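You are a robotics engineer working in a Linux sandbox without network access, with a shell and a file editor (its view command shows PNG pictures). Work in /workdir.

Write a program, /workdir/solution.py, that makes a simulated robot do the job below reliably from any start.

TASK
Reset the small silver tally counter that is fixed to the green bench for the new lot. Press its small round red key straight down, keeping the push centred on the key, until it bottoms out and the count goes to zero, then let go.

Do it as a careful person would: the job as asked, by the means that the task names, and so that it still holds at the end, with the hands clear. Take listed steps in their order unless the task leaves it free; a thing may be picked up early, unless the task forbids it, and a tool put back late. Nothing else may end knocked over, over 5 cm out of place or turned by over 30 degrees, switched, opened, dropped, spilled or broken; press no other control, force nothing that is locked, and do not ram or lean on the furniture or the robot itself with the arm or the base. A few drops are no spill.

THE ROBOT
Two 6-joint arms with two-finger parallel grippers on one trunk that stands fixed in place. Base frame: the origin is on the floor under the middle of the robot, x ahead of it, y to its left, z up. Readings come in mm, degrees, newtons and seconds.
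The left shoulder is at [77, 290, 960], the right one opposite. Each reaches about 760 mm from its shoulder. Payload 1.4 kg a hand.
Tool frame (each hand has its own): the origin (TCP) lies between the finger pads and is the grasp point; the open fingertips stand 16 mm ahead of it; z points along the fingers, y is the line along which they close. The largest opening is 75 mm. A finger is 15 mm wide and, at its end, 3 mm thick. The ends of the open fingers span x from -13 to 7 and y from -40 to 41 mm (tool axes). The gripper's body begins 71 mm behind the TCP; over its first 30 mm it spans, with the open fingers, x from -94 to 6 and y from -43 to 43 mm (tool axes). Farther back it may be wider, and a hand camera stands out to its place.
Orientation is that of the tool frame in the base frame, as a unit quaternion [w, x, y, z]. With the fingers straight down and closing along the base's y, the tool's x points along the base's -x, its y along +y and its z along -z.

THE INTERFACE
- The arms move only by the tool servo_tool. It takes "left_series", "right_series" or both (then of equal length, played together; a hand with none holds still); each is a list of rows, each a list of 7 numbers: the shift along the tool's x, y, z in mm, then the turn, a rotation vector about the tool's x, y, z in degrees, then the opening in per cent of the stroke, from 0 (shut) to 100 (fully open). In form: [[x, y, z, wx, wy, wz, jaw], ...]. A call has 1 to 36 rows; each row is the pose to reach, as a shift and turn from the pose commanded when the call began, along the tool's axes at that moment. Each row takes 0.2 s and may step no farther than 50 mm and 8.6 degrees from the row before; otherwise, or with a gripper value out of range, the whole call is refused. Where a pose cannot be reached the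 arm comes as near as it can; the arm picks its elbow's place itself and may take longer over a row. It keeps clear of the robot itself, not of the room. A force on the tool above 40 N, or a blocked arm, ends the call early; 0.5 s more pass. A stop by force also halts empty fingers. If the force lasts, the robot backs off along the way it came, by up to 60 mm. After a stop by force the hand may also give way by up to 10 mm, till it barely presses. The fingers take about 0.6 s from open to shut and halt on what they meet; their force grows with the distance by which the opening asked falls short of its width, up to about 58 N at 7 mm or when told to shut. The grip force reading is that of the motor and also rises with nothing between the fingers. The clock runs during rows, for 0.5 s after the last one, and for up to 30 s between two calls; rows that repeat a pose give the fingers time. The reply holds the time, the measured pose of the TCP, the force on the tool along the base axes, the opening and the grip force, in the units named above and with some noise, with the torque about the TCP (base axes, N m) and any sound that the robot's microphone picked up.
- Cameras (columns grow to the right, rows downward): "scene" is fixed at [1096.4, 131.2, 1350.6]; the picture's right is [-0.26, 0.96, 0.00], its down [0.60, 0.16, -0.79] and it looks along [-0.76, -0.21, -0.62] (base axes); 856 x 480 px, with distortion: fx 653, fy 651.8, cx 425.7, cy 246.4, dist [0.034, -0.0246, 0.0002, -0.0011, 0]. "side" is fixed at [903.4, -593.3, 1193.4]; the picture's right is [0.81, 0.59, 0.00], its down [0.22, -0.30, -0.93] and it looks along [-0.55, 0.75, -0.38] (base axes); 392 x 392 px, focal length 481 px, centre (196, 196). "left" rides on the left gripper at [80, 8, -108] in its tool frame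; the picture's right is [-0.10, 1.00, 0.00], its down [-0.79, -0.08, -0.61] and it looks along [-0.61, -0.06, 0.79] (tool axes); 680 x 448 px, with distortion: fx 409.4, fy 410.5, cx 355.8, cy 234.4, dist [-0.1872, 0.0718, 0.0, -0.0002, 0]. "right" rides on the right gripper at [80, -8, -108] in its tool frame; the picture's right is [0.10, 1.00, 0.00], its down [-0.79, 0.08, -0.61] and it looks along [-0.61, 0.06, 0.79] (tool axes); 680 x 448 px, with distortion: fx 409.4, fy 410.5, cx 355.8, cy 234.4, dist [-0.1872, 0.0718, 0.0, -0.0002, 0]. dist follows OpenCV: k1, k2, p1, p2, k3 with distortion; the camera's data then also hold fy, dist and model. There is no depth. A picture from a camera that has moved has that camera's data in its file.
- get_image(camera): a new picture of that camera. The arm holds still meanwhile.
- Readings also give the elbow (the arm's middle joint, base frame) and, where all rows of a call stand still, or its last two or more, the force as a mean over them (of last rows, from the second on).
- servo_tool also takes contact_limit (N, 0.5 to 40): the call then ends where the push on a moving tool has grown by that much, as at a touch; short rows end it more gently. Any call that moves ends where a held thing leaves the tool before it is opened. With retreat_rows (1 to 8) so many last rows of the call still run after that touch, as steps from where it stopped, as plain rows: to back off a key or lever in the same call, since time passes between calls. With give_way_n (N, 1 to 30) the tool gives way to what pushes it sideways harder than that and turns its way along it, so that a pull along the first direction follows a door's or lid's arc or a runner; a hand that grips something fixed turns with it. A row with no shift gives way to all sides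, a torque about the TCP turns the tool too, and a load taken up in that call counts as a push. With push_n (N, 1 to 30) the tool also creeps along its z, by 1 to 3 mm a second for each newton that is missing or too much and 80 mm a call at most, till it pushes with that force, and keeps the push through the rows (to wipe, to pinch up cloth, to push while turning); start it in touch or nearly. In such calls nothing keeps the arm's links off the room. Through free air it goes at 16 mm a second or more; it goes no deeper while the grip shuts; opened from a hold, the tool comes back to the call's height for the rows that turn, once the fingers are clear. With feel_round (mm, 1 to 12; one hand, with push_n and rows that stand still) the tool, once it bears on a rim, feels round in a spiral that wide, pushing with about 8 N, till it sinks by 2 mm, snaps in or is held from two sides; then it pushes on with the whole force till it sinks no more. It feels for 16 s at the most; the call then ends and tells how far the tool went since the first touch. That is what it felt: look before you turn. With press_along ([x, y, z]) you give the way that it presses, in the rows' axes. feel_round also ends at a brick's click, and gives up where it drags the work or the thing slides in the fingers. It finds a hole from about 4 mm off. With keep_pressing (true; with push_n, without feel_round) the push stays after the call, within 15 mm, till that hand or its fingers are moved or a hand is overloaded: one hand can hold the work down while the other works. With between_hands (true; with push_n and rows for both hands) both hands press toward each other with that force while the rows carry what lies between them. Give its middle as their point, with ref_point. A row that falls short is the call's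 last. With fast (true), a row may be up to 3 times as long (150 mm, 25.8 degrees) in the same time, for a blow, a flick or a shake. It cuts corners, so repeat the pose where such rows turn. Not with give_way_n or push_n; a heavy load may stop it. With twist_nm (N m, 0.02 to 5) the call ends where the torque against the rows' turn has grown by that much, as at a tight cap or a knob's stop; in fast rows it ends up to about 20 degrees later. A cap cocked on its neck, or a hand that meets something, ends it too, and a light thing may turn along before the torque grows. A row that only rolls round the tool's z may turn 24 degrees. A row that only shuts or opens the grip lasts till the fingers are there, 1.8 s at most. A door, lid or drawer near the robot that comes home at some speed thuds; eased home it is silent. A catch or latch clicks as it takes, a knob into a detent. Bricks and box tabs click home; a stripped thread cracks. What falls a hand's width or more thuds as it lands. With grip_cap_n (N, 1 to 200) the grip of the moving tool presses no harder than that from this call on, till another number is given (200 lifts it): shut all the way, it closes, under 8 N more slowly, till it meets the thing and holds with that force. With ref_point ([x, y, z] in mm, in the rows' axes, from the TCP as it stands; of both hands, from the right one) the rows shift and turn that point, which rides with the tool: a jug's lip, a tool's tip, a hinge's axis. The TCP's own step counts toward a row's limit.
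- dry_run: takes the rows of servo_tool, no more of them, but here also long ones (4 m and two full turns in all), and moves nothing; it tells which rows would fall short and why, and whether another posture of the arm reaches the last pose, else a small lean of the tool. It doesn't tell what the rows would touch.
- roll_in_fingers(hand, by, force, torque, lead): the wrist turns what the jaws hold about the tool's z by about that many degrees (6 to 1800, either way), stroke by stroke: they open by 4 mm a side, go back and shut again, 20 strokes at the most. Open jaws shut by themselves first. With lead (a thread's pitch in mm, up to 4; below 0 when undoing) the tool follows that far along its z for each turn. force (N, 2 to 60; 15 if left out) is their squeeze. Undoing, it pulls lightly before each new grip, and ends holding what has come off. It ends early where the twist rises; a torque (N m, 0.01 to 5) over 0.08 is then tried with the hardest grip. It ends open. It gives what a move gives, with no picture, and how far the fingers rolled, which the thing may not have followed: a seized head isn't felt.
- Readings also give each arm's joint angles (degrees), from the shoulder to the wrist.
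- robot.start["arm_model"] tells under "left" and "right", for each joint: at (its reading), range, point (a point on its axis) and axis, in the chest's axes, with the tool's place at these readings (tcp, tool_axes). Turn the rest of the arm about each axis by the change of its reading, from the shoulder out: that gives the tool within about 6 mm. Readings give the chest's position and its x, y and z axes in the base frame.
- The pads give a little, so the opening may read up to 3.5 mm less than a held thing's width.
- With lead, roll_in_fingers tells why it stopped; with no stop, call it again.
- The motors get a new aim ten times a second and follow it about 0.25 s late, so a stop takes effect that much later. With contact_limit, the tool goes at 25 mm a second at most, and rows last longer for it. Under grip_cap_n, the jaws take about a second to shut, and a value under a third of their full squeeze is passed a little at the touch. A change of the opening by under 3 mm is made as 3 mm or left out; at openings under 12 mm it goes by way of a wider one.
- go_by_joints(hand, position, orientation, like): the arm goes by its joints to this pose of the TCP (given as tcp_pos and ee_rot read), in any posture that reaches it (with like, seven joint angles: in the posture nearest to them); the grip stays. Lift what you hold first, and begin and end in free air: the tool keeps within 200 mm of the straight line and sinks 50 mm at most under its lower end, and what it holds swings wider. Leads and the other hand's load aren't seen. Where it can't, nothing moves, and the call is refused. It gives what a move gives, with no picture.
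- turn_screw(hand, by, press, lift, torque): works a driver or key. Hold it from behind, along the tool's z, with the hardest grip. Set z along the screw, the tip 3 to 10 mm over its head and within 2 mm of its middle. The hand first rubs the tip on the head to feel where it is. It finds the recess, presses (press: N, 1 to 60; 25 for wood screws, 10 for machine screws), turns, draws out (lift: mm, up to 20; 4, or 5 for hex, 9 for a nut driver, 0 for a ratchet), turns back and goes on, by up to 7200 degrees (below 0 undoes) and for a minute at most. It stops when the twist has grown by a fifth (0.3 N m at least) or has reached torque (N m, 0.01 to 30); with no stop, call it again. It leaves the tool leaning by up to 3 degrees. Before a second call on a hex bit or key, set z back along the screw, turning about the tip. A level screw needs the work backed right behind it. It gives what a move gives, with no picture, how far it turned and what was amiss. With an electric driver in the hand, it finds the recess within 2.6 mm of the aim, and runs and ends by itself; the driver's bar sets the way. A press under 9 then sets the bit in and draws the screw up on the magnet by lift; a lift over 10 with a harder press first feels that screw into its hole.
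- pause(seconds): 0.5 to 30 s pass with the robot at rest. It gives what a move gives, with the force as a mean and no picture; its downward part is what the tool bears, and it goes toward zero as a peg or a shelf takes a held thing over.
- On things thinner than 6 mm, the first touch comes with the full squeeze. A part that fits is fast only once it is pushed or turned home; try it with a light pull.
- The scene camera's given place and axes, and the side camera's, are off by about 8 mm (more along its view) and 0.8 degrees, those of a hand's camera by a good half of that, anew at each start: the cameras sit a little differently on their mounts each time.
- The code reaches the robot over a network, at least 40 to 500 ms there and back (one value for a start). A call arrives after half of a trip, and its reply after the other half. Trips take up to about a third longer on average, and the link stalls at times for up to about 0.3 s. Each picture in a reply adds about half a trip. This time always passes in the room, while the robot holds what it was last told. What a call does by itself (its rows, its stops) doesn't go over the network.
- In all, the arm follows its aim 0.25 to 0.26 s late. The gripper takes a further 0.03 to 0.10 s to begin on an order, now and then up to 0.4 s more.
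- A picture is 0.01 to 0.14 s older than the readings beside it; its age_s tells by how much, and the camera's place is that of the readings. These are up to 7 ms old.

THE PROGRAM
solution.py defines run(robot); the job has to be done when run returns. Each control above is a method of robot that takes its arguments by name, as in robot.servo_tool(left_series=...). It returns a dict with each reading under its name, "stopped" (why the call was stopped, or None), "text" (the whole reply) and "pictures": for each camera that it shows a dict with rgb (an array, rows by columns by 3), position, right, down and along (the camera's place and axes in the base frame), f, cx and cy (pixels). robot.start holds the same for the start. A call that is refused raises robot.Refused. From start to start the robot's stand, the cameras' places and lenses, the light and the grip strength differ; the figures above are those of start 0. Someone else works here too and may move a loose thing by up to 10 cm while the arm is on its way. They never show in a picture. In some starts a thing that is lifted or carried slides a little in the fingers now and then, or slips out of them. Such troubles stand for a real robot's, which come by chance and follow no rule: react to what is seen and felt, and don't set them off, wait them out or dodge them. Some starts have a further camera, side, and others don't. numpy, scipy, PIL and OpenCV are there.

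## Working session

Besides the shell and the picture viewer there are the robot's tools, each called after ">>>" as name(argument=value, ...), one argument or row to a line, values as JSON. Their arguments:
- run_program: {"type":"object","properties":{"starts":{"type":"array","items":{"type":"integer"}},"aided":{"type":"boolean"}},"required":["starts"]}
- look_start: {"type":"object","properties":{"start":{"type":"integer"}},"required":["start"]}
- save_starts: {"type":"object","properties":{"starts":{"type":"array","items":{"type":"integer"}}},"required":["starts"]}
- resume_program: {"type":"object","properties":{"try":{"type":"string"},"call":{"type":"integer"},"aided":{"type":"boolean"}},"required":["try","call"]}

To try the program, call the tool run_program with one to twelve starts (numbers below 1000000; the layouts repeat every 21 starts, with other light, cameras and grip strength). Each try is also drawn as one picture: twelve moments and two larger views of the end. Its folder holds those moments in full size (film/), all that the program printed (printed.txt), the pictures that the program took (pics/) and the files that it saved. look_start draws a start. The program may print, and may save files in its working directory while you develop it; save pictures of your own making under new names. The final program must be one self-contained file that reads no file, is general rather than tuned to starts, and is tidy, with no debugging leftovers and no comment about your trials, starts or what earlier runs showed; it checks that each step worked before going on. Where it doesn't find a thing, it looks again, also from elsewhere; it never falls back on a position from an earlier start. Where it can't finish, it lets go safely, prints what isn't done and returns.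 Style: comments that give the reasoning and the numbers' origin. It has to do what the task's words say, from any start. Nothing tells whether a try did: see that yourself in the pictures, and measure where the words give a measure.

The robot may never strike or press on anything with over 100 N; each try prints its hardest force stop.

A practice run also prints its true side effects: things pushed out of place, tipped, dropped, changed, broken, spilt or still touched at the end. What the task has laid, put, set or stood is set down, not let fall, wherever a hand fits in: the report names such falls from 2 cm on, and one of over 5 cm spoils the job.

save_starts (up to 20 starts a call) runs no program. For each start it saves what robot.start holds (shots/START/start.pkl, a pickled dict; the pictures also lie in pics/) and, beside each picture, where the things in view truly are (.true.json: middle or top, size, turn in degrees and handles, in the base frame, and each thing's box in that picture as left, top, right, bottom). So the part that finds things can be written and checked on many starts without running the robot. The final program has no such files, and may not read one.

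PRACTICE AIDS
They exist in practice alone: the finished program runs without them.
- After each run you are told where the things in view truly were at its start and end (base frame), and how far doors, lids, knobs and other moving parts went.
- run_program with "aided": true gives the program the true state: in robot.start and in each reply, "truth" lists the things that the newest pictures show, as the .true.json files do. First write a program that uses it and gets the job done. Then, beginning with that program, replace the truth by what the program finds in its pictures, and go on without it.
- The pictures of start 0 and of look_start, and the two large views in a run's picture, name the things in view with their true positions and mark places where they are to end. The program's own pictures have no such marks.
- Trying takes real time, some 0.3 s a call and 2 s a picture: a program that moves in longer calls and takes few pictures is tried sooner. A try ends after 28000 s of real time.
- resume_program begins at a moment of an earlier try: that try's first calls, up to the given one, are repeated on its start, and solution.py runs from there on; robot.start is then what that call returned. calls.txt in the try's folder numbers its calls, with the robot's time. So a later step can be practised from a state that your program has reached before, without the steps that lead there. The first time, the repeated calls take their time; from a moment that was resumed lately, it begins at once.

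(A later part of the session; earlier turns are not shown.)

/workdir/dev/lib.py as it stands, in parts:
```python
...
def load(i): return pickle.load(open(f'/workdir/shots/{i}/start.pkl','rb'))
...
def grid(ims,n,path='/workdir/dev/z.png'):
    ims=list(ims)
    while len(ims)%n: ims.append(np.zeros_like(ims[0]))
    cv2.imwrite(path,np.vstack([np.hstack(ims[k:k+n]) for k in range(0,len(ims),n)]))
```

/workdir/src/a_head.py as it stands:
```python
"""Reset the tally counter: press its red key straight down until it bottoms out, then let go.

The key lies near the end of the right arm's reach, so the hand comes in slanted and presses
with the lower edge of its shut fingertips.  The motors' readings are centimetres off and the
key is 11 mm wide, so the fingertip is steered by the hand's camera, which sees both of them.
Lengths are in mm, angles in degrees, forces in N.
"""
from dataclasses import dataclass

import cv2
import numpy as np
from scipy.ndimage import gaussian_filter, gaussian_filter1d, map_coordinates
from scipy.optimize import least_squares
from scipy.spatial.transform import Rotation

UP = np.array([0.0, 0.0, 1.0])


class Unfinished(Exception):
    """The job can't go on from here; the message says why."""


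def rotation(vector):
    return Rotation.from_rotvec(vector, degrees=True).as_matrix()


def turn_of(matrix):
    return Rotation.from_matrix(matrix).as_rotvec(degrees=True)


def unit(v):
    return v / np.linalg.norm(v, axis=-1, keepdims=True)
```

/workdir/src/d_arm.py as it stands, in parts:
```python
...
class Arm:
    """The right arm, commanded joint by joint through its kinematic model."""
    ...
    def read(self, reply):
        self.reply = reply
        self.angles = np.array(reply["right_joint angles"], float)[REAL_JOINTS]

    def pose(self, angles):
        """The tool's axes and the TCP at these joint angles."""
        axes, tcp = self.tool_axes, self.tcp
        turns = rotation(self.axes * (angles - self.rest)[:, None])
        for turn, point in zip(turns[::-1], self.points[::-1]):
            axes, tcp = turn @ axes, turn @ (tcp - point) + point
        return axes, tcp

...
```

```bash
cd /workdir && cat runs/007_start2/printed.txt; cat dev/lib.py; cat dev/common.py; cat dev/calib_finger.py
```

```text
look cmd [22. 44. 44. 60. 90.  0.] q [22.1 42.8 45.3 59.5 90.   0.5] lag [-0.1  1.2 -1.3  0.5  0.  -0.5] 75.0 0.0
pre cmd [20. 62. 33. 30. 90. 42.] q [20.1 60.9 34.  30.1 89.9 41.5] lag [-0.1  1.1 -1.  -0.1  0.1  0.5] 75.0 0.1
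t: 5.8
left_tcp_pos: [312.1, 114.4, 980.5]
left_ee_rot: [-0.001, 0.002, 1.0, -0.004]
left_force: [0.0, 0.3, -0.3]
left_ft_torque: [0.03, -0.01, 0.04]
left_grip_width: 75.0
left_grasp_force: 0.0
left_joint angles: [31.9, 16.9, 0.0, 85.0, 77.9, 89.5, 31.7]
left_elbow: [141.9, 248.8, 1213.1]
right_tcp_pos: [688.0, -38.6, 964.4]
right_ee_rot: [0.399, 0.164, 0.87, 0.239]
right_force: [3.0, 0.8, 1.5]
right_ft_torque: [-0.07, 0.07, 0.08]
right_grip_width: 75.0
right_grasp_force: 0.0
right_joint angles: [20.1, 61.3, 0.0, 33.1, 30.2, 89.9, 41.5]
right_elbow: [296.1, -213.0, 1087.1]
chest position: [0.0, -0.1, 960.3]
chest axes: [[1.0, 0.0, 0.0], [0.0, 1.0, 0.0], [0.0, 0.0, 1.0]] 5.0
lag [-0.1  0.7 -0.1 -0.2  0.1  0.5]
jaw cmd [20. 62. 33. 30. 90. 42.] q [20.1 61.5 32.9 30.2 89.9 41.7] lag [-0.1  0.5  0.1 -0.2  0.1  0.3] 44.9 0.1
jaw cmd [20. 62. 33. 30. 90. 42.] q [20.1 61.4 32.9 30.2 90.  41.7] lag [-0.1  0.6  0.1 -0.2  0.   0.3] 23.1 0.0
jaw cmd [20. 62. 33. 30. 90. 42.] q [20.1 61.5 32.9 30.2 90.  41.7] lag [-0.1  0.5  0.1 -0.2  0.   0.3] 12.0 0.0
jaw cmd [20. 62. 33. 30. 90. 42.] q [20.1 61.4 32.9 30.2 90.2 41.8] lag [-0.1  0.6  0.1 -0.2 -0.2  0.2] 6.1 0.1
jaw cmd [20. 62. 33. 30. 90. 42.] q [20.1 61.5 32.9 30.2 89.8 41.8] lag [-0.1  0.5  0.1 -0.2  0.2  0.2] 0.0 41.2
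j3 cmd [20.  62.  33.  30.2 90.  42. ] q [20.1 61.4 33.2 30.  89.8 41.8] lag [-0.1  0.6 -0.2  0.2  0.2  0.2] 0.0 40.6
j3 cmd [20.  62.  33.  30.4 90.  42. ] q [20.1 61.4 33.3 30.  90.1 41.8] lag [-0.1  0.6 -0.3  0.4 -0.1  0.2] 0.0 40.8
j3 cmd [20.  62.  33.  30.6 90.  42. ] q [20.1 61.4 33.3 30.  90.1 41.8] lag [-0.1  0.6 -0.3  0.6 -0.1  0.2] 0.0 40.5
j3 cmd [20.  62.  33.  30.8 90.  42. ] q [20.1 61.9 32.5 31.2 90.1 41.7] lag [-0.1  0.1  0.5 -0.4 -0.1  0.3] 0.0 40.6
j3 cmd [20. 62. 33. 31. 90. 42.] q [20.1 61.9 34.  30.4 90.  41.7] lag [-0.1  0.1 -1.   0.6  0.   0.3] 0.0 41.1
j3 cmd [20.  62.  33.  31.2 90.  42. ] q [20.1 62.  32.8 31.6 90.  41.7] lag [-0.1  0.   0.2 -0.4  0.   0.3] 0.0 41.0
j3 cmd [20.  62.  33.  31.4 90.  42. ] q [20.  62.  33.  31.5 90.  41.7] lag [ 0.   0.   0.  -0.1  0.   0.3] 0.0 40.9
j3 cmd [20.  62.  33.  31.6 90.  42. ] q [20.  62.  33.  31.5 90.  41.7] lag [0.  0.  0.  0.1 0.  0.3] 0.0 41.0
j3 cmd [20.  62.  33.  31.8 90.  42. ] q [20.  62.2 32.  32.7 90.  41.7] lag [ 0.  -0.2  1.  -0.9  0.   0.3] 0.0 40.8
j3 cmd [20.  62.  33.  31.6 90.  42. ] q [20.  62.1 33.3 31.5 89.7 41.8] lag [ 0.  -0.1 -0.3  0.1  0.3  0.2] 0.0 41.1
j3 cmd [20.  62.  33.  31.4 90.  42. ] q [19.9 62.2 32.9 31.7 89.7 41.8] lag [ 0.1 -0.2  0.1 -0.3  0.3  0.2] 0.0 41.0
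j3 cmd [20.  62.  33.  31.2 90.  42. ] q [19.9 62.1 32.9 31.5 89.8 41.8] lag [ 0.1 -0.1  0.1 -0.3  0.2  0.2] 0.0 40.9
j3 cmd [20. 62. 33. 31. 90. 42.] q [19.9 62.2 32.8 31.6 89.8 41.8] lag [ 0.1 -0.2  0.2 -0.6  0.2  0.2] 0.0 41.2
j3 cmd [20.  62.  33.  30.8 90.  42. ] q [20.  61.9 33.9 30.1 90.1 42. ] lag [ 0.   0.1 -0.9  0.7 -0.1  0. ] 0.0 41.1
j3 cmd [20.  62.  33.  30.6 90.  42. ] q [20.1 62.  32.2 31.2 90.1 41.9] lag [-0.1  0.   0.8 -0.6 -0.1  0.1] 0.0 40.8
j3 cmd [20.  62.  33.  30.4 90.  42. ] q [20.  62.  33.1 30.4 90.1 41.9] lag [ 0.   0.  -0.1  0.  -0.1  0.1] 0.0 40.4
j3 cmd [20.  62.  33.  30.2 90.  42. ] q [20.  62.  33.1 30.4 90.1 41.9] lag [ 0.   0.  -0.1 -0.2 -0.1  0.1] 0.0 41.4
j3 cmd [20. 62. 33. 30. 90. 42.] q [20.  62.  33.  30.4 90.1 41.9] lag [ 0.   0.   0.  -0.4 -0.1  0.1] 0.0 40.7
j3 cmd [20.  62.  33.  29.8 90.  42. ] q [20.  62.  32.1 30.6 90.  41.9] lag [ 0.   0.   0.9 -0.8  0.   0.1] 0.0 40.7
j3 cmd [20.  62.  33.  29.6 90.  42. ] q [20.  62.  32.2 30.3 90.1 41.9] lag [ 0.   0.   0.8 -0.7 -0.1  0.1] 0.0 40.7
j3 cmd [20.  62.  33.  29.4 90.  42. ] q [20.  62.  32.2 30.2 90.1 41.9] lag [ 0.   0.   0.8 -0.8 -0.1  0.1] 0.0 40.2
j3 cmd [20.  62.  33.  29.2 90.  42. ] q [20.1 62.5 31.  30.6 90.1 41.9] lag [-0.1 -0.5  2.  -1.4 -0.1  0.1] 0.0 40.8
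j3 cmd [20. 62. 33. 29. 90. 42.] q [20.1 62.4 31.6 29.8 90.1 41.9] lag [-0.1 -0.4  1.4 -0.8 -0.1  0.1] 0.0 40.5
j3 cmd [20.  62.  33.  28.8 90.  42. ] q [20.  62.4 32.6 29.  90.1 41.9] lag [ 0.  -0.4  0.4 -0.2 -0.1  0.1] 0.0 40.9
j3 cmd [20.  62.  33.  28.6 90.  42. ] q [20.  62.3 33.  28.9 90.1 41.9] lag [ 0.  -0.3  0.  -0.3 -0.1  0.1] 0.0 40.4
j3 cmd [20.  62.  33.  28.4 90.  42. ] q [20.  62.2 33.6 28.2 90.1 41.9] lag [ 0.  -0.2 -0.6  0.2 -0.1  0.1] 0.0 40.8
j3 cmd [20.  62.  33.  28.2 90.  42. ] q [20.  62.3 33.3 28.5 90.1 41.9] lag [ 0.  -0.3 -0.3 -0.3 -0.1  0.1] 0.0 41.1
j3 cmd [20.  62.  33.  28.4 90.  42. ] q [20.  62.3 33.3 28.5 90.1 41.9] lag [ 0.  -0.3 -0.3 -0.1 -0.1  0.1] 0.0 40.5
j3 cmd [20.  62.  33.  28.6 90.  42. ] q [20.  62.2 33.6 28.2 90.1 41.9] lag [ 0.  -0.2 -0.6  0.4 -0.1  0.1] 0.0 40.8
j3 cmd [20.  62.  33.  28.8 90.  42. ] q [20.  62.1 33.9 28.7 90.1 41.9] lag [ 0.  -0.1 -0.9  0.1 -0.1  0.1] 0.0 40.7
j3 cmd [20. 62. 33. 29. 90. 42.] q [20.  62.1 33.9 28.7 90.1 41.9] lag [ 0.  -0.1 -0.9  0.3 -0.1  0.1] 0.0 40.4
j3 cmd [20.  62.  33.  29.2 90.  42. ] q [20.1 62.  33.7 28.9 90.1 41.9] lag [-0.1  0.  -0.7  0.3 -0.1  0.1] 0.0 41.0
j3 cmd [20.  62.  33.  29.4 90.  42. ] q [20.  62.  34.  28.7 90.1 41.9] lag [ 0.   0.  -1.   0.7 -0.1  0.1] 0.0 41.3
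j3 cmd [20.  62.  33.  29.6 90.  42. ] q [20.  62.  32.9 29.6 90.1 41.9] lag [ 0.   0.   0.1  0.  -0.1  0.1] 0.0 40.4
j3 cmd [20.  62.  33.  29.8 90.  42. ] q [20.  62.  33.9 29.2 90.1 41.9] lag [ 0.   0.  -0.9  0.6 -0.1  0.1] 0.0 41.0
j3 cmd [20. 62. 33. 30. 90. 42.] q [20.1 62.1 33.6 30.  90.1 41.9] lag [-0.1 -0.1 -0.6  0.  -0.1  0.1] 0.0 40.8
j4 cmd [20.  62.  33.  30.  90.2 42. ] q [20.  62.1 32.8 30.3 90.  41.9] lag [ 0.  -0.1  0.2 -0.3  0.2  0.1] 0.0 40.7
j4 cmd [20.  62.  33.  30.  90.4 42. ] q [20.  62.1 32.8 30.3 90.1 41.9] lag [ 0.  -0.1  0.2 -0.3  0.3  0.1] 0.0 41.4
j4 cmd [20.  62.  33.  30.  90.6 42. ] q [20.  62.2 32.  30.7 90.3 42. ] lag [ 0.  -0.2  1.  -0.7  0.3  0. ] 0.0 41.2
j4 cmd [20.  62.  33.  30.  90.8 42. ] q [19.9 61.8 34.  29.9 90.7 42. ] lag [ 0.1  0.2 -1.   0.1  0.1  0. ] 0.0 41.0
j4 cmd [20. 62. 33. 30. 91. 42.] q [20.  61.7 33.8 29.9 90.7 42. ] lag [ 0.   0.3 -0.8  0.1  0.3  0. ] 0.0 41.2
j4 cmd [20.  62.  33.  30.  91.2 42. ] q [20.  61.7 33.6 29.9 91.  42.1] lag [ 0.   0.3 -0.6  0.1  0.2 -0.1] 0.0 40.4
j4 cmd [20.  62.  33.  30.  91.4 42. ] q [20.  61.7 33.6 29.9 91.  42.1] lag [ 0.   0.3 -0.6  0.1  0.4 -0.1] 0.0 41.1
j4 cmd [20.  62.  33.  30.  91.2 42. ] q [20.  61.7 33.6 29.9 91.  42.1] lag [ 0.   0.3 -0.6  0.1  0.2 -0.1] 0.0 40.8
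j4 cmd [20. 62. 33. 30. 91. 42.] q [20.1 61.7 33.6 29.9 91.  42.1] lag [-0.1  0.3 -0.6  0.1  0.  -0.1] 0.0 41.1
j4 cmd [20.  62.  33.  30.  90.8 42. ] q [20.  62.  31.9 30.9 90.9 42. ] lag [ 0.   0.   1.1 -0.9 -0.1  0. ] 0.0 41.0
j4 cmd [20.  62.  33.  30.  90.6 42. ] q [20.1 62.  32.2 30.7 91.  42.1] lag [-0.1  0.   0.8 -0.7 -0.4 -0.1] 0.0 40.9
j4 cmd [20.  62.  33.  30.  90.4 42. ] q [20.  62.  32.9 30.2 90.6 41.9] lag [ 0.   0.   0.1 -0.2 -0.2  0.1] 0.0 41.3
j4 cmd [20.  62.  33.  30.  90.2 42. ] q [20.1 62.  33.2 30.1 90.7 42. ] lag [-0.1  0.  -0.2 -0.1 -0.5  0. ] 0.0 40.9
j4 cmd [20. 62. 33. 30. 90. 42.] q [20.  62.  32.7 30.6 90.1 42. ] lag [ 0.   0.   0.3 -0.6 -0.1  0. ] 0.0 40.4
j4 cmd [20.  62.  33.  30.  89.8 42. ] q [20.  61.9 33.  30.2 90.1 42. ] lag [ 0.   0.1  0.  -0.2 -0.3  0. ] 0.0 41.2
j4 cmd [20.  62.  33.  30.  89.6 42. ] q [20.1 62.  33.  30.2 90.1 42. ] lag [-0.1  0.   0.  -0.2 -0.5  0. ] 0.0 40.5
j4 cmd [20.  62.  33.  30.  89.4 42. ] q [20.  62.  33.  30.3 89.5 42. ] lag [ 0.   0.   0.  -0.3 -0.1  0. ] 0.0 41.0
j4 cmd [20.  62.  33.  30.  89.2 42. ] q [20.  62.1 31.9 30.8 89.5 42. ] lag [ 0.  -0.1  1.1 -0.8 -0.3  0. ] 0.0 41.0
j4 cmd [20. 62. 33. 30. 89. 42.] q [20.  62.1 32.6 30.1 89.  42. ] lag [ 0.  -0.1  0.4 -0.1 -0.   0. ] 0.0 40.4
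j4 cmd [20.  62.  33.  30.  88.8 42. ] q [20.  62.  33.8 29.6 89.  42. ] lag [ 0.   0.  -0.8  0.4 -0.2  0. ] 0.0 40.4
j4 cmd [20.  62.  33.  30.  88.6 42. ] q [20.  62.  33.9 29.6 89.  42. ] lag [ 0.   0.  -0.9  0.4 -0.4  0. ] 0.0 41.1
j4 cmd [20.  62.  33.  30.  88.8 42. ] q [20.  62.1 33.9 29.6 89.  42. ] lag [ 0.  -0.1 -0.9  0.4 -0.2  0. ] 0.0 40.5
j4 cmd [20. 62. 33. 30. 89. 42.] q [20.  62.1 33.3 29.9 89.1 42. ] lag [ 0.  -0.1 -0.3  0.1 -0.1  0. ] 0.0 41.1
j4 cmd [20.  62.  33.  30.  89.2 42. ] q [20.  62.1 32.9 30.  89.  42. ] lag [ 0.  -0.1  0.1  0.   0.2  0. ] 0.0 40.8
j4 cmd [20.  62.  33.  30.  89.4 42. ] q [19.9 62.1 32.9 30.  89.  42. ] lag [ 0.1 -0.1  0.1  0.   0.4  0. ] 0.0 40.8
j4 cmd [20.  62.  33.  30.  89.6 42. ] q [20.  62.1 33.  30.  89.3 42.1] lag [ 0.  -0.1  0.   0.   0.3 -0.1] 0.0 40.8
j4 cmd [20.  62.  33.  30.  89.8 42. ] q [20.  62.1 32.9 30.  89.9 42. ] lag [ 0.  -0.1  0.1  0.  -0.1  0. ] 0.0 40.3
j4 cmd [20. 62. 33. 30. 90. 42.] q [20.  62.1 32.9 30.  89.8 42. ] lag [ 0.  -0.1  0.1  0.   0.2  0. ] 0.0 41.0
j1 cmd [20.  62.3 33.  30.  90.  42. ] q [20.  62.1 33.3 29.6 89.9 42. ] lag [ 0.   0.2 -0.3  0.4  0.1  0. ] 0.0 40.8
j1 cmd [20.  62.6 33.  30.  90.  42. ] q [20.  62.4 32.5 30.5 89.9 42.1] lag [ 0.   0.2  0.5 -0.5  0.1 -0.1] 0.0 40.9
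j1 cmd [20.  62.9 33.  30.  90.  42. ] q [20.  62.4 33.  29.9 89.9 42. ] lag [0.  0.5 0.  0.1 0.1 0. ] 0.0 41.3
j1 cmd [20.  63.2 33.  30.  90.  42. ] q [20.  62.8 33.1 30.3 89.9 42.1] lag [ 0.   0.4 -0.1 -0.3  0.1 -0.1] 0.0 41.2
j1 cmd [20.  63.5 33.  30.  90.  42. ] q [20.  63.1 32.8 30.2 89.9 42. ] lag [ 0.   0.4  0.2 -0.2  0.1  0. ] 0.0 40.6
j1 cmd [20.  63.8 33.  30.  90.  42. ] q [19.9 63.3 32.7 30.2 89.8 42. ] lag [ 0.1  0.5  0.3 -0.2  0.2  0. ] 0.0 40.5
j1 cmd [20.  64.1 33.  30.  90.  42. ] q [20.  64.1 31.6 31.  89.8 42. ] lag [ 0.  -0.   1.4 -1.   0.2  0. ] 0.0 40.6
j1 cmd [20.  64.4 33.  30.  90.  42. ] q [19.9 64.1 32.1 30.4 89.8 42. ] lag [ 0.1  0.3  0.9 -0.4  0.2  0. ] 0.0 40.7
j1 cmd [20.  64.7 33.  30.  90.  42. ] q [19.9 64.5 32.3 30.7 89.8 42. ] lag [ 0.1  0.2  0.7 -0.7  0.2  0. ] 0.0 41.0
j1 cmd [20.  64.4 33.  30.  90.  42. ] q [20.  64.6 31.6 31.  89.8 42. ] lag [ 0.  -0.2  1.4 -1.   0.2  0. ] 0.0 40.9
j1 cmd [20.  64.1 33.  30.  90.  42. ] q [20.1 64.6 31.8 30.7 89.9 42.1] lag [-0.1 -0.5  1.2 -0.7  0.1 -0.1] 0.0 40.7
j1 cmd [20.  63.8 33.  30.  90.  42. ] q [19.9 64.3 33.  29.9 89.8 42. ] lag [ 0.1 -0.5  0.   0.1  0.2  0. ] 0.0 40.7
j1 cmd [20.  63.5 33.  30.  90.  42. ] q [20.  64.3 32.8 30.3 89.8 42. ] lag [ 0.  -0.8  0.2 -0.3  0.2  0. ] 0.0 40.6
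j1 cmd [20.  63.2 33.  30.  90.  42. ] q [19.9 64.3 32.7 30.4 89.8 42. ] lag [ 0.1 -1.1  0.3 -0.4  0.2  0. ] 0.0 40.9
j1 cmd [20.  62.9 33.  30.  90.  42. ] q [20.  63.1 34.5 29.2 89.9 42.1] lag [ 0.  -0.2 -1.5  0.8  0.1 -0.1] 0.0 41.5
j1 cmd [20.  62.6 33.  30.  90.  42. ] q [20.  63.  33.5 29.6 89.9 42.1] lag [ 0.  -0.4 -0.5  0.4  0.1 -0.1] 0.0 40.7
j1 cmd [20.  62.3 33.  30.  90.  42. ] q [20.  63.  33.3 30.2 89.9 42. ] lag [ 0.  -0.7 -0.3 -0.2  0.1  0. ] 0.0 41.0
j1 cmd [20. 62. 33. 30. 90. 42.] q [19.9 62.6 33.6 29.6 89.9 42. ] lag [ 0.1 -0.6 -0.6  0.4  0.1  0. ] 0.0 40.9
j1 cmd [20.  61.7 33.  30.  90.  42. ] q [20.  62.6 33.2 30.2 89.8 42. ] lag [ 0.  -0.9 -0.2 -0.2  0.2  0. ] 0.0 40.5
j1 cmd [20.  61.4 33.  30.  90.  42. ] q [19.9 62.3 33.4 29.8 89.9 42. ] lag [ 0.1 -0.9 -0.4  0.2  0.1  0. ] 0.0 40.3
j1 cmd [20.  61.1 33.  30.  90.  42. ] q [19.9 62.2 33.1 30.3 89.9 42. ] lag [ 0.1 -1.1 -0.1 -0.3  0.1  0. ] 0.0 41.2
j1 cmd [20.  60.8 33.  30.  90.  42. ] q [20.  61.4 33.4 29.9 89.9 42.1] lag [ 0.  -0.6 -0.4  0.1  0.1 -0.1] 0.0 41.1
j1 cmd [20.  60.5 33.  30.  90.  42. ] q [19.9 61.3 33.5 30.1 89.8 42. ] lag [ 0.1 -0.8 -0.5 -0.1  0.2  0. ] 0.0 41.0
j1 cmd [20.  60.2 33.  30.  90.  42. ] q [20.  61.3 32.6 30.5 89.9 42. ] lag [ 0.  -1.1  0.4 -0.5  0.1  0. ] 0.0 40.6
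j1 cmd [20.  59.9 33.  30.  90.  42. ] q [20.  60.7 33.3 30.1 89.9 42.1] lag [ 0.  -0.8 -0.3 -0.1  0.1 -0.1] 0.0 40.2
j1 cmd [20.  59.6 33.  30.  90.  42. ] q [20.  60.3 33.7 29.9 89.9 42.1] lag [ 0.  -0.7 -0.7  0.1  0.1 -0.1] 0.0 40.9
j1 cmd [20.  59.3 33.  30.  90.  42. ] q [20.  60.1 33.6 30.1 89.9 42.1] lag [ 0.  -0.8 -0.6 -0.1  0.1 -0.1] 0.0 40.9
j1 cmd [20.  59.6 33.  30.  90.  42. ] q [20.  59.5 34.7 29.2 89.9 42.1] lag [ 0.   0.1 -1.7  0.8  0.1 -0.1] 0.0 41.4
j1 cmd [20.  59.9 33.  30.  90.  42. ] q [20.  59.7 33.5 30.1 89.9 42.1] lag [ 0.   0.2 -0.5 -0.1  0.1 -0.1] 0.0 40.6
j1 cmd [20.  60.2 33.  30.  90.  42. ] q [20.  59.9 33.2 30.2 89.9 42. ] lag [ 0.   0.3 -0.2 -0.2  0.1  0. ] 0.0 40.4
j1 cmd [20.  60.5 33.  30.  90.  42. ] q [19.9 59.8 34.7 29.1 89.9 42.1] lag [ 0.1  0.7 -1.7  0.9  0.1 -0.1] 0.0 40.9
j1 cmd [20.  60.8 33.  30.  90.  42. ] q [19.9 60.  33.9 29.7 89.9 42. ] lag [ 0.1  0.8 -0.9  0.3  0.1  0. ] 0.0 40.9
j1 cmd [20.  61.1 33.  30.  90.  42. ] q [20.  60.9 32.2 30.5 89.9 42. ] lag [ 0.   0.2  0.8 -0.5  0.1  0. ] 0.0 41.2
j1 cmd [20.  61.4 33.  30.  90.  42. ] q [19.9 61.4 32.3 30.6 89.8 42. ] lag [ 0.1  0.   0.7 -0.6  0.2  0. ] 0.0 40.9
j1 cmd [20.  61.7 33.  30.  90.  42. ] q [20.  61.6 31.9 30.6 89.9 42. ] lag [ 0.   0.1  1.1 -0.6  0.1  0. ] 0.0 40.9
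j1 cmd [20. 62. 33. 30. 90. 42.] q [20.  61.8 32.2 30.4 89.9 42. ] lag [ 0.   0.2  0.8 -0.4  0.1  0. ] 0.0 40.9
j2 cmd [20.  62.  33.3 30.  90.  42. ] q [19.9 62.  32.9 30.5 89.8 42. ] lag [ 0.1  0.   0.4 -0.5  0.2  0. ] 0.0 40.6
j2 cmd [20.  62.  33.6 30.  90.  42. ] q [19.9 62.2 32.7 30.7 89.8 42. ] lag [ 0.1 -0.2  0.9 -0.7  0.2  0. ] 0.0 40.6
j2 cmd [20.  62.  33.9 30.  90.  42. ] q [20.  62.1 33.2 30.3 89.9 42.1] lag [ 0.  -0.1  0.7 -0.3  0.1 -0.1] 0.0 40.6
j2 cmd [20.  62.  34.2 30.  90.  42. ] q [20.  62.1 33.3 30.2 89.9 42.1] lag [ 0.  -0.1  0.9 -0.2  0.1 -0.1] 0.0 40.3
j2 cmd [20.  62.  34.5 30.  90.  42. ] q [19.9 62.2 33.6 30.8 89.8 42.1] lag [ 0.1 -0.2  0.9 -0.8  0.2 -0.1] 0.0 41.1
j2 cmd [20.  62.  34.8 30.  90.  42. ] q [20.  62.2 34.2 30.2 89.9 42.1] lag [ 0.  -0.2  0.6 -0.2  0.1 -0.1] 0.0 41.0
j2 cmd [20.  62.  35.1 30.  90.  42. ] q [20.  62.2 34.6 30.6 89.9 42.1] lag [ 0.  -0.2  0.5 -0.6  0.1 -0.1] 0.0 41.6
j2 cmd [20.  62.  35.4 30.  90.  42. ] q [19.9 62.1 35.8 29.7 89.9 42.1] lag [ 0.1 -0.1 -0.4  0.3  0.1 -0.1] 0.0 40.7
j2 cmd [20.  62.  35.1 30.  90.  42. ] q [20.  62.2 35.4 30.  89.9 42.1] lag [ 0.  -0.2 -0.3  0.   0.1 -0.1] 0.0 40.6
j2 cmd [20.  62.  34.8 30.  90.  42. ] q [20.  62.3 33.2 30.9 89.9 42.1] lag [ 0.  -0.3  1.6 -0.9  0.1 -0.1] 0.0 40.8
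j2 cmd [20.  62.  34.5 30.  90.  42. ] q [19.9 62.3 33.7 30.4 89.9 42.1] lag [ 0.1 -0.3  0.8 -0.4  0.1 -0.1] 0.0 40.1
j2 cmd [20.  62.  34.2 30.  90.  42. ] q [19.9 62.3 33.1 31.  89.8 42. ] lag [ 0.1 -0.3  1.1 -1.   0.2  0. ] 0.0 40.7
j2 cmd [20.  62.  33.9 30.  90.  42. ] q [20.  62.4 33.3 30.3 89.9 42.1] lag [ 0.  -0.4  0.6 -0.3  0.1 -0.1] 0.0 40.8
j2 cmd [20.  62.  33.6 30.  90.  42. ] q [20.  62.5 32.1 30.6 89.9 42.1] lag [ 0.  -0.5  1.5 -0.6  0.1 -0.1] 0.0 40.5
j2 cmd [20.  62.  33.3 30.  90.  42. ] q [20.  62.8 30.7 31.5 89.9 42. ] lag [ 0.  -0.8  2.6 -1.5  0.1  0. ] 0.0 41.0
j2 cmd [20. 62. 33. 30. 90. 42.] q [20.  62.8 31.8 30.8 89.9 42. ] lag [ 0.  -0.8  1.2 -0.8  0.1  0. ] 0.0 41.0
j2 cmd [20.  62.  32.7 30.  90.  42. ] q [20.  62.8 31.2 31.2 89.9 42. ] lag [ 0.  -0.8  1.5 -1.2  0.1  0. ] 0.0 40.7
j2 cmd [20.  62.  32.4 30.  90.  42. ] q [20.1 62.7 31.9 30.  89.9 42. ] lag [-0.1 -0.7  0.5  0.   0.1  0. ] 0.0 40.9
j2 cmd [20.  62.  32.1 30.  90.  42. ] q [20.  62.9 29.9 31.1 89.8 42. ] lag [ 0.  -0.9  2.2 -1.1  0.2  0. ] 0.0 41.2
j2 cmd [20.  62.  31.8 30.  90.  42. ] q [20.  62.9 29.7 31.1 89.8 42. ] lag [ 0.  -0.9  2.1 -1.1  0.2  0. ] 0.0 40.8
j2 cmd [20.  62.  31.5 30.  90.  42. ] q [20.  63.2 28.5 31.6 89.9 42. ] lag [ 0.  -1.2  3.  -1.6  0.1  0. ] 0.0 40.1
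j2 cmd [20.  62.  31.2 30.  90.  42. ] q [20.  63.3 28.9 31.2 89.9 42. ] lag [ 0.  -1.3  2.3 -1.2  0.1  0. ] 0.0 40.4
j2 cmd [20.  62.  30.9 30.  90.  42. ] q [20.  63.3 28.9 31.2 89.8 42. ] lag [ 0.  -1.3  2.  -1.2  0.2  0. ] 0.0 40.9
j2 cmd [20.  62.  30.6 30.  90.  42. ] q [20.  63.3 28.6 31.4 89.9 42. ] lag [ 0.  -1.3  2.  -1.4  0.1  0. ] 0.0 40.3
j2 cmd [20.  62.  30.9 30.  90.  42. ] q [20.1 63.3 29.2 31.1 89.9 42. ] lag [-0.1 -1.3  1.7 -1.1  0.1  0. ] 0.0 40.6
j2 cmd [20.  62.  31.2 30.  90.  42. ] q [20.1 62.7 30.4 30.8 89.9 42. ] lag [-0.1 -0.7  0.8 -0.8  0.1  0. ] 0.0 40.9
j2 cmd [20.  62.  31.5 30.  90.  42. ] q [20.  62.8 30.1 31.  89.8 42. ] lag [ 0.  -0.8  1.4 -1.   0.2  0. ] 0.0 41.1
j2 cmd [20.  62.  31.8 30.  90.  42. ] q [20.  62.7 31.1 30.3 89.9 42. ] lag [ 0.  -0.7  0.7 -0.3  0.1  0. ] 0.0 40.7
j2 cmd [20.  62.  32.1 30.  90.  42. ] q [20.  62.6 31.7 30.2 89.9 42. ] lag [ 0.  -0.6  0.4 -0.2  0.1  0. ] 0.0 40.6
j2 cmd [20.  62.  32.4 30.  90.  42. ] q [20.  62.3 32.7 30.  89.8 42. ] lag [ 0.  -0.3 -0.3  0.   0.2  0. ] 0.0 40.3
j2 cmd [20.  62.  32.7 30.  90.  42. ] q [19.9 62.2 33.6 29.3 89.8 42. ] lag [ 0.1 -0.2 -0.9  0.7  0.2  0. ] 0.0 41.0
j2 cmd [20. 62. 33. 30. 90. 42.] q [19.9 62.4 31.9 30.8 89.8 42. ] lag [ 0.1 -0.4  1.1 -0.8  0.2  0. ] 0.0 40.8
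j0 cmd [20.2 62.  33.  30.  90.  42. ] q [20.1 62.5 30.9 31.2 89.9 42.1] lag [ 0.1 -0.5  2.1 -1.2  0.1 -0.1] 0.0 41.2
j0 cmd [20.4 62.  33.  30.  90.  42. ] q [20.2 62.5 30.9 31.2 90.  42.1] lag [ 0.2 -0.5  2.1 -1.2  0.  -0.1] 0.0 41.8
j0 cmd [20.6 62.  33.  30.  90.  42. ] q [20.4 62.5 31.5 30.9 89.8 42. ] lag [ 0.2 -0.5  1.5 -0.9  0.2  0. ] 0.0 40.9
j0 cmd [20.8 62.  33.  30.  90.  42. ] q [20.6 62.5 31.8 30.9 89.9 42.1] lag [ 0.2 -0.5  1.2 -0.9  0.1 -0.1] 0.0 40.1
j0 cmd [21. 62. 33. 30. 90. 42.] q [20.8 62.5 32.9 30.4 89.9 42.1] lag [ 0.2 -0.5  0.1 -0.4  0.1 -0.1] 0.0 40.9
j0 cmd [20.8 62.  33.  30.  90.  42. ] q [20.7 62.5 32.7 30.5 89.9 42. ] lag [ 0.1 -0.5  0.3 -0.5  0.1  0. ] 0.0 41.1
j0 cmd [20.6 62.  33.  30.  90.  42. ] q [20.5 62.5 32.7 30.5 89.8 42. ] lag [ 0.1 -0.5  0.3 -0.5  0.2  0. ] 0.0 40.1
j0 cmd [20.4 62.  33.  30.  90.  42. ] q [20.5 62.5 32.5 30.5 89.8 42. ] lag [-0.1 -0.5  0.5 -0.5  0.2  0. ] 0.0 41.1
j0 cmd [20.2 62.  33.  30.  90.  42. ] q [20.3 62.4 32.8 30.  89.9 42. ] lag [-0.1 -0.4  0.2  0.   0.1  0. ] 0.0 40.5
j0 cmd [20. 62. 33. 30. 90. 42.] q [20.1 62.5 32.9 30.  89.9 42. ] lag [-0.1 -0.5  0.1  0.   0.1  0. ] 0.0 41.0
j0 cmd [19.8 62.  33.  30.  90.  42. ] q [19.9 62.5 32.9 30.  89.8 42. ] lag [-0.1 -0.5  0.1  0.   0.2  0. ] 0.0 40.7
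j0 cmd [19.6 62.  33.  30.  90.  42. ] q [19.7 62.5 32.8 30.1 90.  42.1] lag [-0.1 -0.5  0.2 -0.1  0.  -0.1] 0.0 40.5
j0 cmd [19.4 62.  33.  30.  90.  42. ] q [19.5 62.5 33.  29.9 90.  42.1] lag [-0.1 -0.5  0.   0.1  0.  -0.1] 0.0 40.2
j0 cmd [19.2 62.  33.  30.  90.  42. ] q [19.2 62.5 33.  29.9 89.8 42.1] lag [ 0.  -0.5  0.   0.1  0.2 -0.1] 0.0 40.3
j0 cmd [19. 62. 33. 30. 90. 42.] q [19.1 62.4 32.6 30.1 90.  42.2] lag [-0.1 -0.4  0.4 -0.1  0.  -0.2] 0.0 41.1
j0 cmd [19.2 62.  33.  30.  90.  42. ] q [19.2 62.7 30.8 31.2 90.  42.1] lag [ 0.  -0.7  2.2 -1.2  0.  -0.1] 0.0 40.8
j0 cmd [19.4 62.  33.  30.  90.  42. ] q [19.4 62.6 32.7 29.9 90.  42.2] lag [ 0.  -0.6  0.3  0.1  0.  -0.2] 0.0 40.3
j0 cmd [19.6 62.  33.  30.  90.  42. ] q [19.4 62.6 32.7 29.8 90.  42.2] lag [ 0.2 -0.6  0.3  0.2  0.  -0.2] 0.0 40.7
j0 cmd [19.8 62.  33.  30.  90.  42. ] q [19.5 62.8 31.  31.2 89.9 42.1] lag [ 0.3 -0.8  2.  -1.2  0.1 -0.1] 0.0 41.2
j0 cmd [20. 62. 33. 30. 90. 42.] q [19.8 62.8 31.  31.2 89.9 42.1] lag [ 0.2 -0.8  2.  -1.2  0.1 -0.1] 0.0 40.5
j5 cmd [20.  62.  33.  30.  90.  42.3] q [19.8 62.8 31.  31.2 89.9 42.1] lag [ 0.2 -0.8  2.  -1.2  0.1  0.2] 0.0 40.8
j5 cmd [20.  62.  33.  30.  90.  42.6] q [19.8 62.8 31.6 30.6 89.9 42.3] lag [ 0.2 -0.8  1.4 -0.6  0.1  0.3] 0.0 40.6
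j5 cmd [20.  62.  33.  30.  90.  42.9] q [19.8 62.8 31.6 30.7 89.8 42.3] lag [ 0.2 -0.8  1.4 -0.7  0.2  0.6] 0.0 40.8
j5 cmd [20.  62.  33.  30.  90.  43.2] q [19.8 62.8 31.6 30.7 89.9 42.8] lag [ 0.2 -0.8  1.4 -0.7  0.1  0.4] 0.0 40.8
j5 cmd [20.  62.  33.  30.  90.  42.9] q [19.8 62.7 32.6 30.2 89.9 42.8] lag [ 0.2 -0.7  0.4 -0.2  0.1  0.1] 0.0 41.1
j5 cmd [20.  62.  33.  30.  90.  42.6] q [19.8 62.7 32.5 30.2 89.9 42.8] lag [ 0.2 -0.7  0.5 -0.2  0.1 -0.2] 0.0 40.7
j5 cmd [20.  62.  33.  30.  90.  42.3] q [19.8 62.7 32.5 30.2 89.9 42.4] lag [ 0.2 -0.7  0.5 -0.2  0.1 -0.1] 0.0 40.9
j5 cmd [20. 62. 33. 30. 90. 42.] q [19.8 62.7 32.5 30.2 89.9 42.4] lag [ 0.2 -0.7  0.5 -0.2  0.1 -0.4] 0.0 41.0
j5 cmd [20.  62.  33.  30.  90.  41.7] q [19.8 62.7 31.8 30.6 89.9 42.2] lag [ 0.2 -0.7  1.2 -0.6  0.1 -0.5] 0.0 41.0
j5 cmd [20.  62.  33.  30.  90.  41.4] q [19.8 62.8 30.9 31.2 89.9 41.8] lag [ 0.2 -0.8  2.1 -1.2  0.1 -0.4] 0.0 41.0
j5 cmd [20.  62.  33.  30.  90.  41.1] q [19.8 62.6 32.4 30.4 89.9 41.5] lag [ 0.2 -0.6  0.6 -0.4  0.1 -0.4] 0.0 40.6
j5 cmd [20.  62.  33.  30.  90.  40.8] q [19.8 62.7 32.5 30.3 89.9 41.4] lag [ 0.2 -0.7  0.5 -0.3  0.1 -0.6] 0.0 41.3
j5 cmd [20.  62.  33.  30.  90.  41.1] q [19.8 62.7 32.5 30.3 89.9 41.4] lag [ 0.2 -0.7  0.5 -0.3  0.1 -0.3] 0.0 40.7
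j5 cmd [20.  62.  33.  30.  90.  41.4] q [19.9 62.7 32.5 30.3 89.9 41.5] lag [ 0.1 -0.7  0.5 -0.3  0.1 -0.1] 0.0 40.9
j5 cmd [20.  62.  33.  30.  90.  41.7] q [19.9 62.7 32.5 30.3 89.9 41.5] lag [ 0.1 -0.7  0.5 -0.3  0.1  0.2] 0.0 41.0
j5 cmd [20. 62. 33. 30. 90. 42.] q [19.9 62.7 32.5 30.3 89.8 41.7] lag [ 0.1 -0.7  0.5 -0.3  0.2  0.3] 0.0 40.4
import pickle,json,sys,time
exec(''.join(open('/workdir/src/'+f).read() for f in ('a_head.py','b_vision.py')))
np.set_printoptions(precision=2,suppress=True,linewidth=200)
def load(i): return pickle.load(open(f'/workdir/shots/{i}/start.pkl','rb'))
def truekey(i): return np.array([x['centre'] for x in json.load(open(f'/workdir/shots/{i}/pics/000_scene.true.json'))['things'] if x['name']=='zero key'][0])+[0,0,4]
def overlay(s,name='',size=300,span=70,extra=(),at=(12,12,-5)):
    v=s.view;c=s.pixels(np.array(at,float));k=size/(span*v.focal[0]/s.origin[2]);h=size/2
    im=cv2.warpAffine(v.rgb[:,:,::-1].astype(np.uint8),np.array([[k,0,h-k*c[0]],[0,k,h-k*c[1]]]),(size,size),flags=cv2.INTER_CUBIC)
    for P in (key_cloud(0,RED_RADIUS,-s.sunk),BLACK_KEY,DISPLAY):
        for p in outline(v,P,s.axes,s.origin)[1]: cv2.circle(im,tuple(np.round((p-c)*k+h).astype(int)),0,(0,255,255),-1)
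    for p in extra: cv2.circle(im,tuple(np.round((p-c)*k+h).astype(int)),1,(255,255,0),-1)
    cv2.putText(im,name,(3,14),0,.45,(255,0,255),1);return im
def grid(ims,n,path='/workdir/dev/z.png'):
    ims=list(ims)
    while len(ims)%n: ims.append(np.zeros_like(ims[0]))
    cv2.imwrite(path,np.vstack([np.hstack(ims[k:k+n]) for k in range(0,len(ims),n)]))
import numpy as np, pickle, cv2, json
from scipy.spatial.transform import Rotation as Rot
def quatR(q): return Rot.from_quat([q[1],q[2],q[3],q[0]]).as_matrix()
def orient(yaw,pitch,roll):
    y,p=np.radians([yaw,pitch])
    z=np.array([np.cos(y)*np.cos(p),np.sin(y)*np.cos(p),-np.sin(p)])
    Y=np.array([-np.sin(y),np.cos(y),0]); X=np.cross(Y,z)
    return np.c_[X,Y,z]@Rot.from_euler('z',roll,degrees=True).as_matrix()
LOG=[]
class Hand:
    def __init__(s,robot,side):
        s.robot,s.side=robot,side; s.r=robot.start
        s.p=np.array(s.r[side+'_tcp_pos'],float); s.R=quatR(s.r[side+'_ee_rot']); s.jaw=100
    def rows(s,p,R,jaw,step=30,hold=0,n=None):
        rv=Rot.from_matrix(s.R.T@R).as_rotvec(degrees=True); d=s.R.T@(p-s.p)
        if n is None: n=int(max(1,np.ceil(np.linalg.norm(d)/step),np.ceil(np.linalg.norm(rv)/6)))
        return [[*map(float,d*min(1,k/n)),*map(float,rv*min(1,k/n)),jaw] for k in range(1,n+1+hold)]
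    def move(s,p,R=None,jaw=None,step=30,hold=1,n=None,tag='',**kw):
        p=np.array(p,float); R=s.R if R is None else R; jaw=s.jaw if jaw is None else jaw
        s.r=s.robot.servo_tool(**{s.side+'_series':s.rows(p,R,jaw,step,hold,n)},**kw)
        s.p,s.R,s.jaw=p,R,jaw
        m=np.array(s.r[s.side+'_tcp_pos']); Rm=quatR(s.r[s.side+'_ee_rot'])
        tr=[(t['name'],t['now']) for t in s.r.get('truth',[]) if 'key' in t['name']] if isinstance(s.r.get('truth',[]),list) else s.r.get('truth')
        print(tag,s.side,'cmd',np.round(p,1),'err',np.round(m-p,1),'rot',np.round(Rot.from_matrix(Rm@R.T).as_rotvec(degrees=True),1),'F',s.r[s.side+'_force'],'q',s.r[s.side+'_joint angles'],s.r['stopped'],list(s.r['pictures']),tr)
        LOG.append(dict(tag=tag,side=s.side,cmd=(p,R),r=s.r))
        return s.r
def snap(robot,cam,tag=''):
    r=robot.get_image(camera=cam); LOG.append(dict(tag=tag,side=None,cam=cam,r=r)); return r
def save(): pickle.dump(LOG,open('log.pkl','wb'))
def truth_key(robot):
    t=robot.start['truth']
    if isinstance(t,dict): t=t['things']
    return np.array([x['centre'] for x in t if x['name']=='zero key'][0],float)
import sys;sys.path.insert(0,'/workdir/dev')
from calib_counter import *
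from common import quatR
def model(d,op):
    x0,a,b,w,gap,c=d
    segs=[]
    for sg in (-1,1):
        y=op/2+gap
        segs.append(([x0+a*1.5,sg*(y+w+b*1.5),14.5],[x0+a*16,sg*(y+w+b*16),0],14,sg))
        segs.append(([x0,sg*(y+.2),16],[x0,sg*(y+w-.5),16],3,sg))
        if op>30: segs.append(([x0-1.5,sg*y,16-1.5*c],[x0-6.5,sg*y,16-6.5*c],6,sg))
    P=[];T=[];I=[]
    for p,q,n,sg in segs:
        p,q=np.array(p),np.array(q);P+=list(np.linspace(p,q,n));T+=[(q-p)/np.linalg.norm(q-p)]*n;I+=[[x0-1,sg*(op/2+1.8),10]]*n
    return np.array(P),np.array(T),np.array(I)
def shot(r,side):
    v=View(r['pictures'][side]);Rt=quatR(r[side+'_ee_rot']);p=np.array(r[side+'_tcp_pos'])
    sg=1 if side=='right' else -1
    v.Rc=Rot.from_matrix(np.c_[[.1*sg,1,0],[-.79,.08*sg,-.61],[-.61,.06*sg,.79]]).as_matrix() # cam->tool
    v.Rc2=Rt.T@v.R; v.tc2=Rt.T@(v.pos-p)
    v.tc=np.array([80,-8.*sg,-108]);v.op=r[side+'_grip_width'];return v
def pn(v,d,x):
    P,T,I=model(d,v.op);R=Rot.from_rotvec(x[3:6]).as_matrix()@v.Rc.T
    f=lambda Q:v.project((Q-v.tc)@R.T+x[:3])
    p=f(P);t=f(P+.1*T)-p;n=np.c_[t[:,1],-t[:,0]];n/=np.linalg.norm(n,axis=1)[:,None]
    n*=np.sign(np.sum(n*(p-f(I)),1))[:,None];return p,n
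def search(vs,d):
    g=np.stack(np.meshgrid(np.arange(-12,12.1,.75),np.arange(-12,12.1,.75),np.arange(-24,24.1,1.5),indexing='ij'),-1).reshape(-1,3);sc=0
    for v in vs:
        lg=np.log(v.lum+15);gx=gaussian_filter(lg,1.5,order=(0,1));gy=gaussian_filter(lg,1.5,order=(1,0))
        P,_,_=model(d,v.op);_,n=pn(v,d,np.zeros(6));uv=np.round(v.project(((P-v.tc)@v.Rc)[None]+g[:,None])).astype(int)
        sc=sc+np.clip(gx[uv[...,1],uv[...,0]]*n[:,0]+gy[uv[...,1],uv[...,0]]*n[:,1],-.08,.08).sum(1)
    return np.r_[g[np.argmax(sc)],0,0,0,0]
def mt(vs,d,x,L):
    M=[]
    for v in vs:
        p,n=pn(v,d,x);e,g=edges(-v.lum,p,n,L);M.append((e,n,np.clip(g/10,0,1)))
    return M
def rs(vs,d,x,M): return np.concatenate([w*(np.sum((pn(v,d,x)[0]-e)*n,1)+x[6]) for v,(e,n,w) in zip(vs,M)]+[x[3:6]*np.array([100,100,30]),x[6:7]*2])
if __name__=='__main__':
    G=[]
    for run in sys.argv[1:]:
        L=pickle.load(open(f'runs/{run}/log.pkl','rb'))
        for side in ('right','left'):
            vs=[shot({**[x for x in L[:i] if x['side']][-1]['r'],**e['r']},side) for i,e in enumerate(L) if e['side'] is None and e['cam']==side][:7]
            if vs: G.append((run+side,vs));print(side,[v.op for v in vs],vs[0].tc2,vs[-1].tc2,vs[0].Rc2.T.round(4).tolist())
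    d=np.array([3.5,.15,.25,1.6,0,0]);X=[search(vs,d) for _,vs in G]
    for L in (4,4,3,2,2,2):
        Ms=[mt(vs,d,x,L) for (_,vs),x in zip(G,X)]
        f=lambda z:np.concatenate([rs(vs,z[:6],z[6+7*i:13+7*i],M) for i,((_,vs),M) in enumerate(zip(G,Ms))]+[[z[0]-3.5]])
        z=least_squares(f,np.r_[d,np.ravel(X)],loss='soft_l1',f_scale=.3,x_scale='jac',max_nfev=10).x;d=z[:6];X=z[6:].reshape(-1,7);print(d)
    rows=[]
    for (name,vs),x,M in zip(G,X,Ms):
        print(name,x[:3],np.degrees(x[3:6]),x[6].round(2),np.median(abs(rs(vs,d,x,M))).round(2))
        ims=[]
        for v,sl in ((vs[1],0),(vs[1],1),(vs[-1],0)):
            p,n=pn(v,d,x);c=(p[:len(p)//2] if sl==0 else p[len(p)//2:]).mean(0);k=6
            im=cv2.warpAffine(v.rgb[:,:,::-1].astype(np.uint8),np.array([[k,0,120-k*c[0]],[0,k,120-k*c[1]]]),(240,240),flags=cv2.INTER_CUBIC)
            for q in p: cv2.circle(im,tuple(np.round((q-c)*k+120).astype(int)),1,(0,255,255),-1)
            ims.append(im)
        rows.append(np.hstack(ims))
    cv2.imwrite('dev/z.png',np.vstack([np.hstack(rows[k:k+2]) for k in range(0,len(rows)-1,2)]))
```

```bash
cd /workdir && cat > dev/an7.py <<'E'
import sys;sys.path.insert(0,'/workdir/dev')
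from lib import *
exec(open('/workdir/src/d_arm.py').read())
class R: start=load(2)
A=Arm(R)
L=pickle.load(open('runs/007_start2/log.pkl','rb'))
import matplotlib;matplotlib.use('Agg');import matplotlib.pyplot as plt
E=[];C=[];M=[];T=[];W=[]
for e in L:
    if e['side'] and e['tag'][0]=='j':
        a,p=A.pose(e['q']);m=np.array(e['r']['right_tcp_pos']);C.append(p);M.append(m);T.append(e['r']['t'])
        w,x,y,z=e['r']['right_ee_rot'];W.append(turn_of(Rotation.from_quat([x,y,z,w]).as_matrix()@a.T))
C=np.array(C);M=np.array(M);W=np.array(W)
print(np.diff(T)[:40])
f,ax=plt.subplots(4,1,figsize=(14,10))
for k in range(3): ax[k].plot(C[:,k],'.-');ax[k].plot(M[:,k],'.-');ax[k].grid()
ax[3].plot(W);ax[3].grid()
plt.tight_layout();plt.savefig('dev/z.png',dpi=80)
print(L[10]['r']['text'] if 'text' in L[10]['r'] else L[10]['r'].keys())
E
python3 dev/an7.py; cat runs/007_start2/calls.txt | head -20
```

```text
1 2.7 s servo_tool
2 5.0 s servo_tool
3 5.8 s go_by_joints
4 5.9 s get_image
5 7.6 s servo_tool
6 7.7 s get_image
7 9.4 s servo_tool
8 9.5 s get_image
9 11.2 s servo_tool
10 11.3 s get_image
11 13.0 s servo_tool
12 13.1 s get_image
13 14.7 s servo_tool
14 14.8 s get_image
15 15.8 s servo_tool
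16 16.6 s servo_tool
17 17.4 s servo_tool
18 18.3 s servo_tool
19 19.1 s servo_tool
20 19.9 s servo_toolTraceback (most recent call last):
  File "/workdir/dev/an7.py", line 7, in <module>
    import matplotlib;matplotlib.use('Agg');import matplotlib.pyplot as plt
    ^^^^^^^^^^^^^^^^^
ModuleNotFoundError: No module named 'matplotlib'
```

```bash
cd /workdir && cat > dev/plot.py <<'E'
import numpy as np,cv2
COL=[(200,0,0),(0,0,220),(0,150,0),(200,0,200),(0,160,200),(90,90,90)]
def panel(series,name='',w=1200,h=200):
    im=np.full((h,w,3),255,np.uint8);a=np.concatenate([np.ravel(s) for s in series]);lo,hi=np.nanmin(a),np.nanmax(a)+1e-6
    st=10**np.floor(np.log10((hi-lo)/2))
    if (hi-lo)/st>8: st*=2
    Y=lambda v:int(h-10-(v-lo)/(hi-lo)*(h-20))
    for g in np.arange(np.ceil(lo/st)*st,hi,st): cv2.line(im,(0,Y(g)),(w,Y(g)),(225,225,225));cv2.putText(im,f'{g:.5g}',(0,Y(g)),0,.35,(0,0,0))
    for s,c in zip(series,COL):
        P=np.array([(int(45+i*(w-50)/max(1,len(s)-1)),Y(v)) for i,v in enumerate(s) if np.isfinite(v)])
        cv2.polylines(im,[P],False,c,1,cv2.LINE_AA)
        for p in P: cv2.circle(im,tuple(p),2,c,-1)
    cv2.putText(im,name,(w//2,12),0,.45,(0,0,0));return im
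def show(*p,path='/workdir/dev/z.png'): cv2.imwrite(path,np.vstack(p))
E
python3 - <<'E'
s=open('/workdir/dev/an7.py').read()
s=s.replace("import matplotlib;matplotlib.use('Agg');import matplotlib.pyplot as plt","from plot import *")
i=s.index("f,ax=");j=s.index("print(L[10]")
s=s[:i]+"show(*[panel([C[:,k],M[:,k]],'xyz'[k]) for k in range(3)],panel(list(W.T),'rot'))\n"+s[j:]
open('/workdir/dev/an7.py','w').write(s)
E
python3 dev/an7.py
```

```text
[1.8 1.8 1.8 1.7 1.1 0.8 0.8 0.9 0.8 0.8 0.8 0.8 0.8 0.8 0.9 0.9 0.8 0.8 0.9 0.8 0.8 0.9 0.8 0.8 0.8 0.8 0.8 0.8 0.8 0.9 0.8 0.8 0.8 0.9 0.8 0.9 0.8 1.  0.8 0.8]
taken
```

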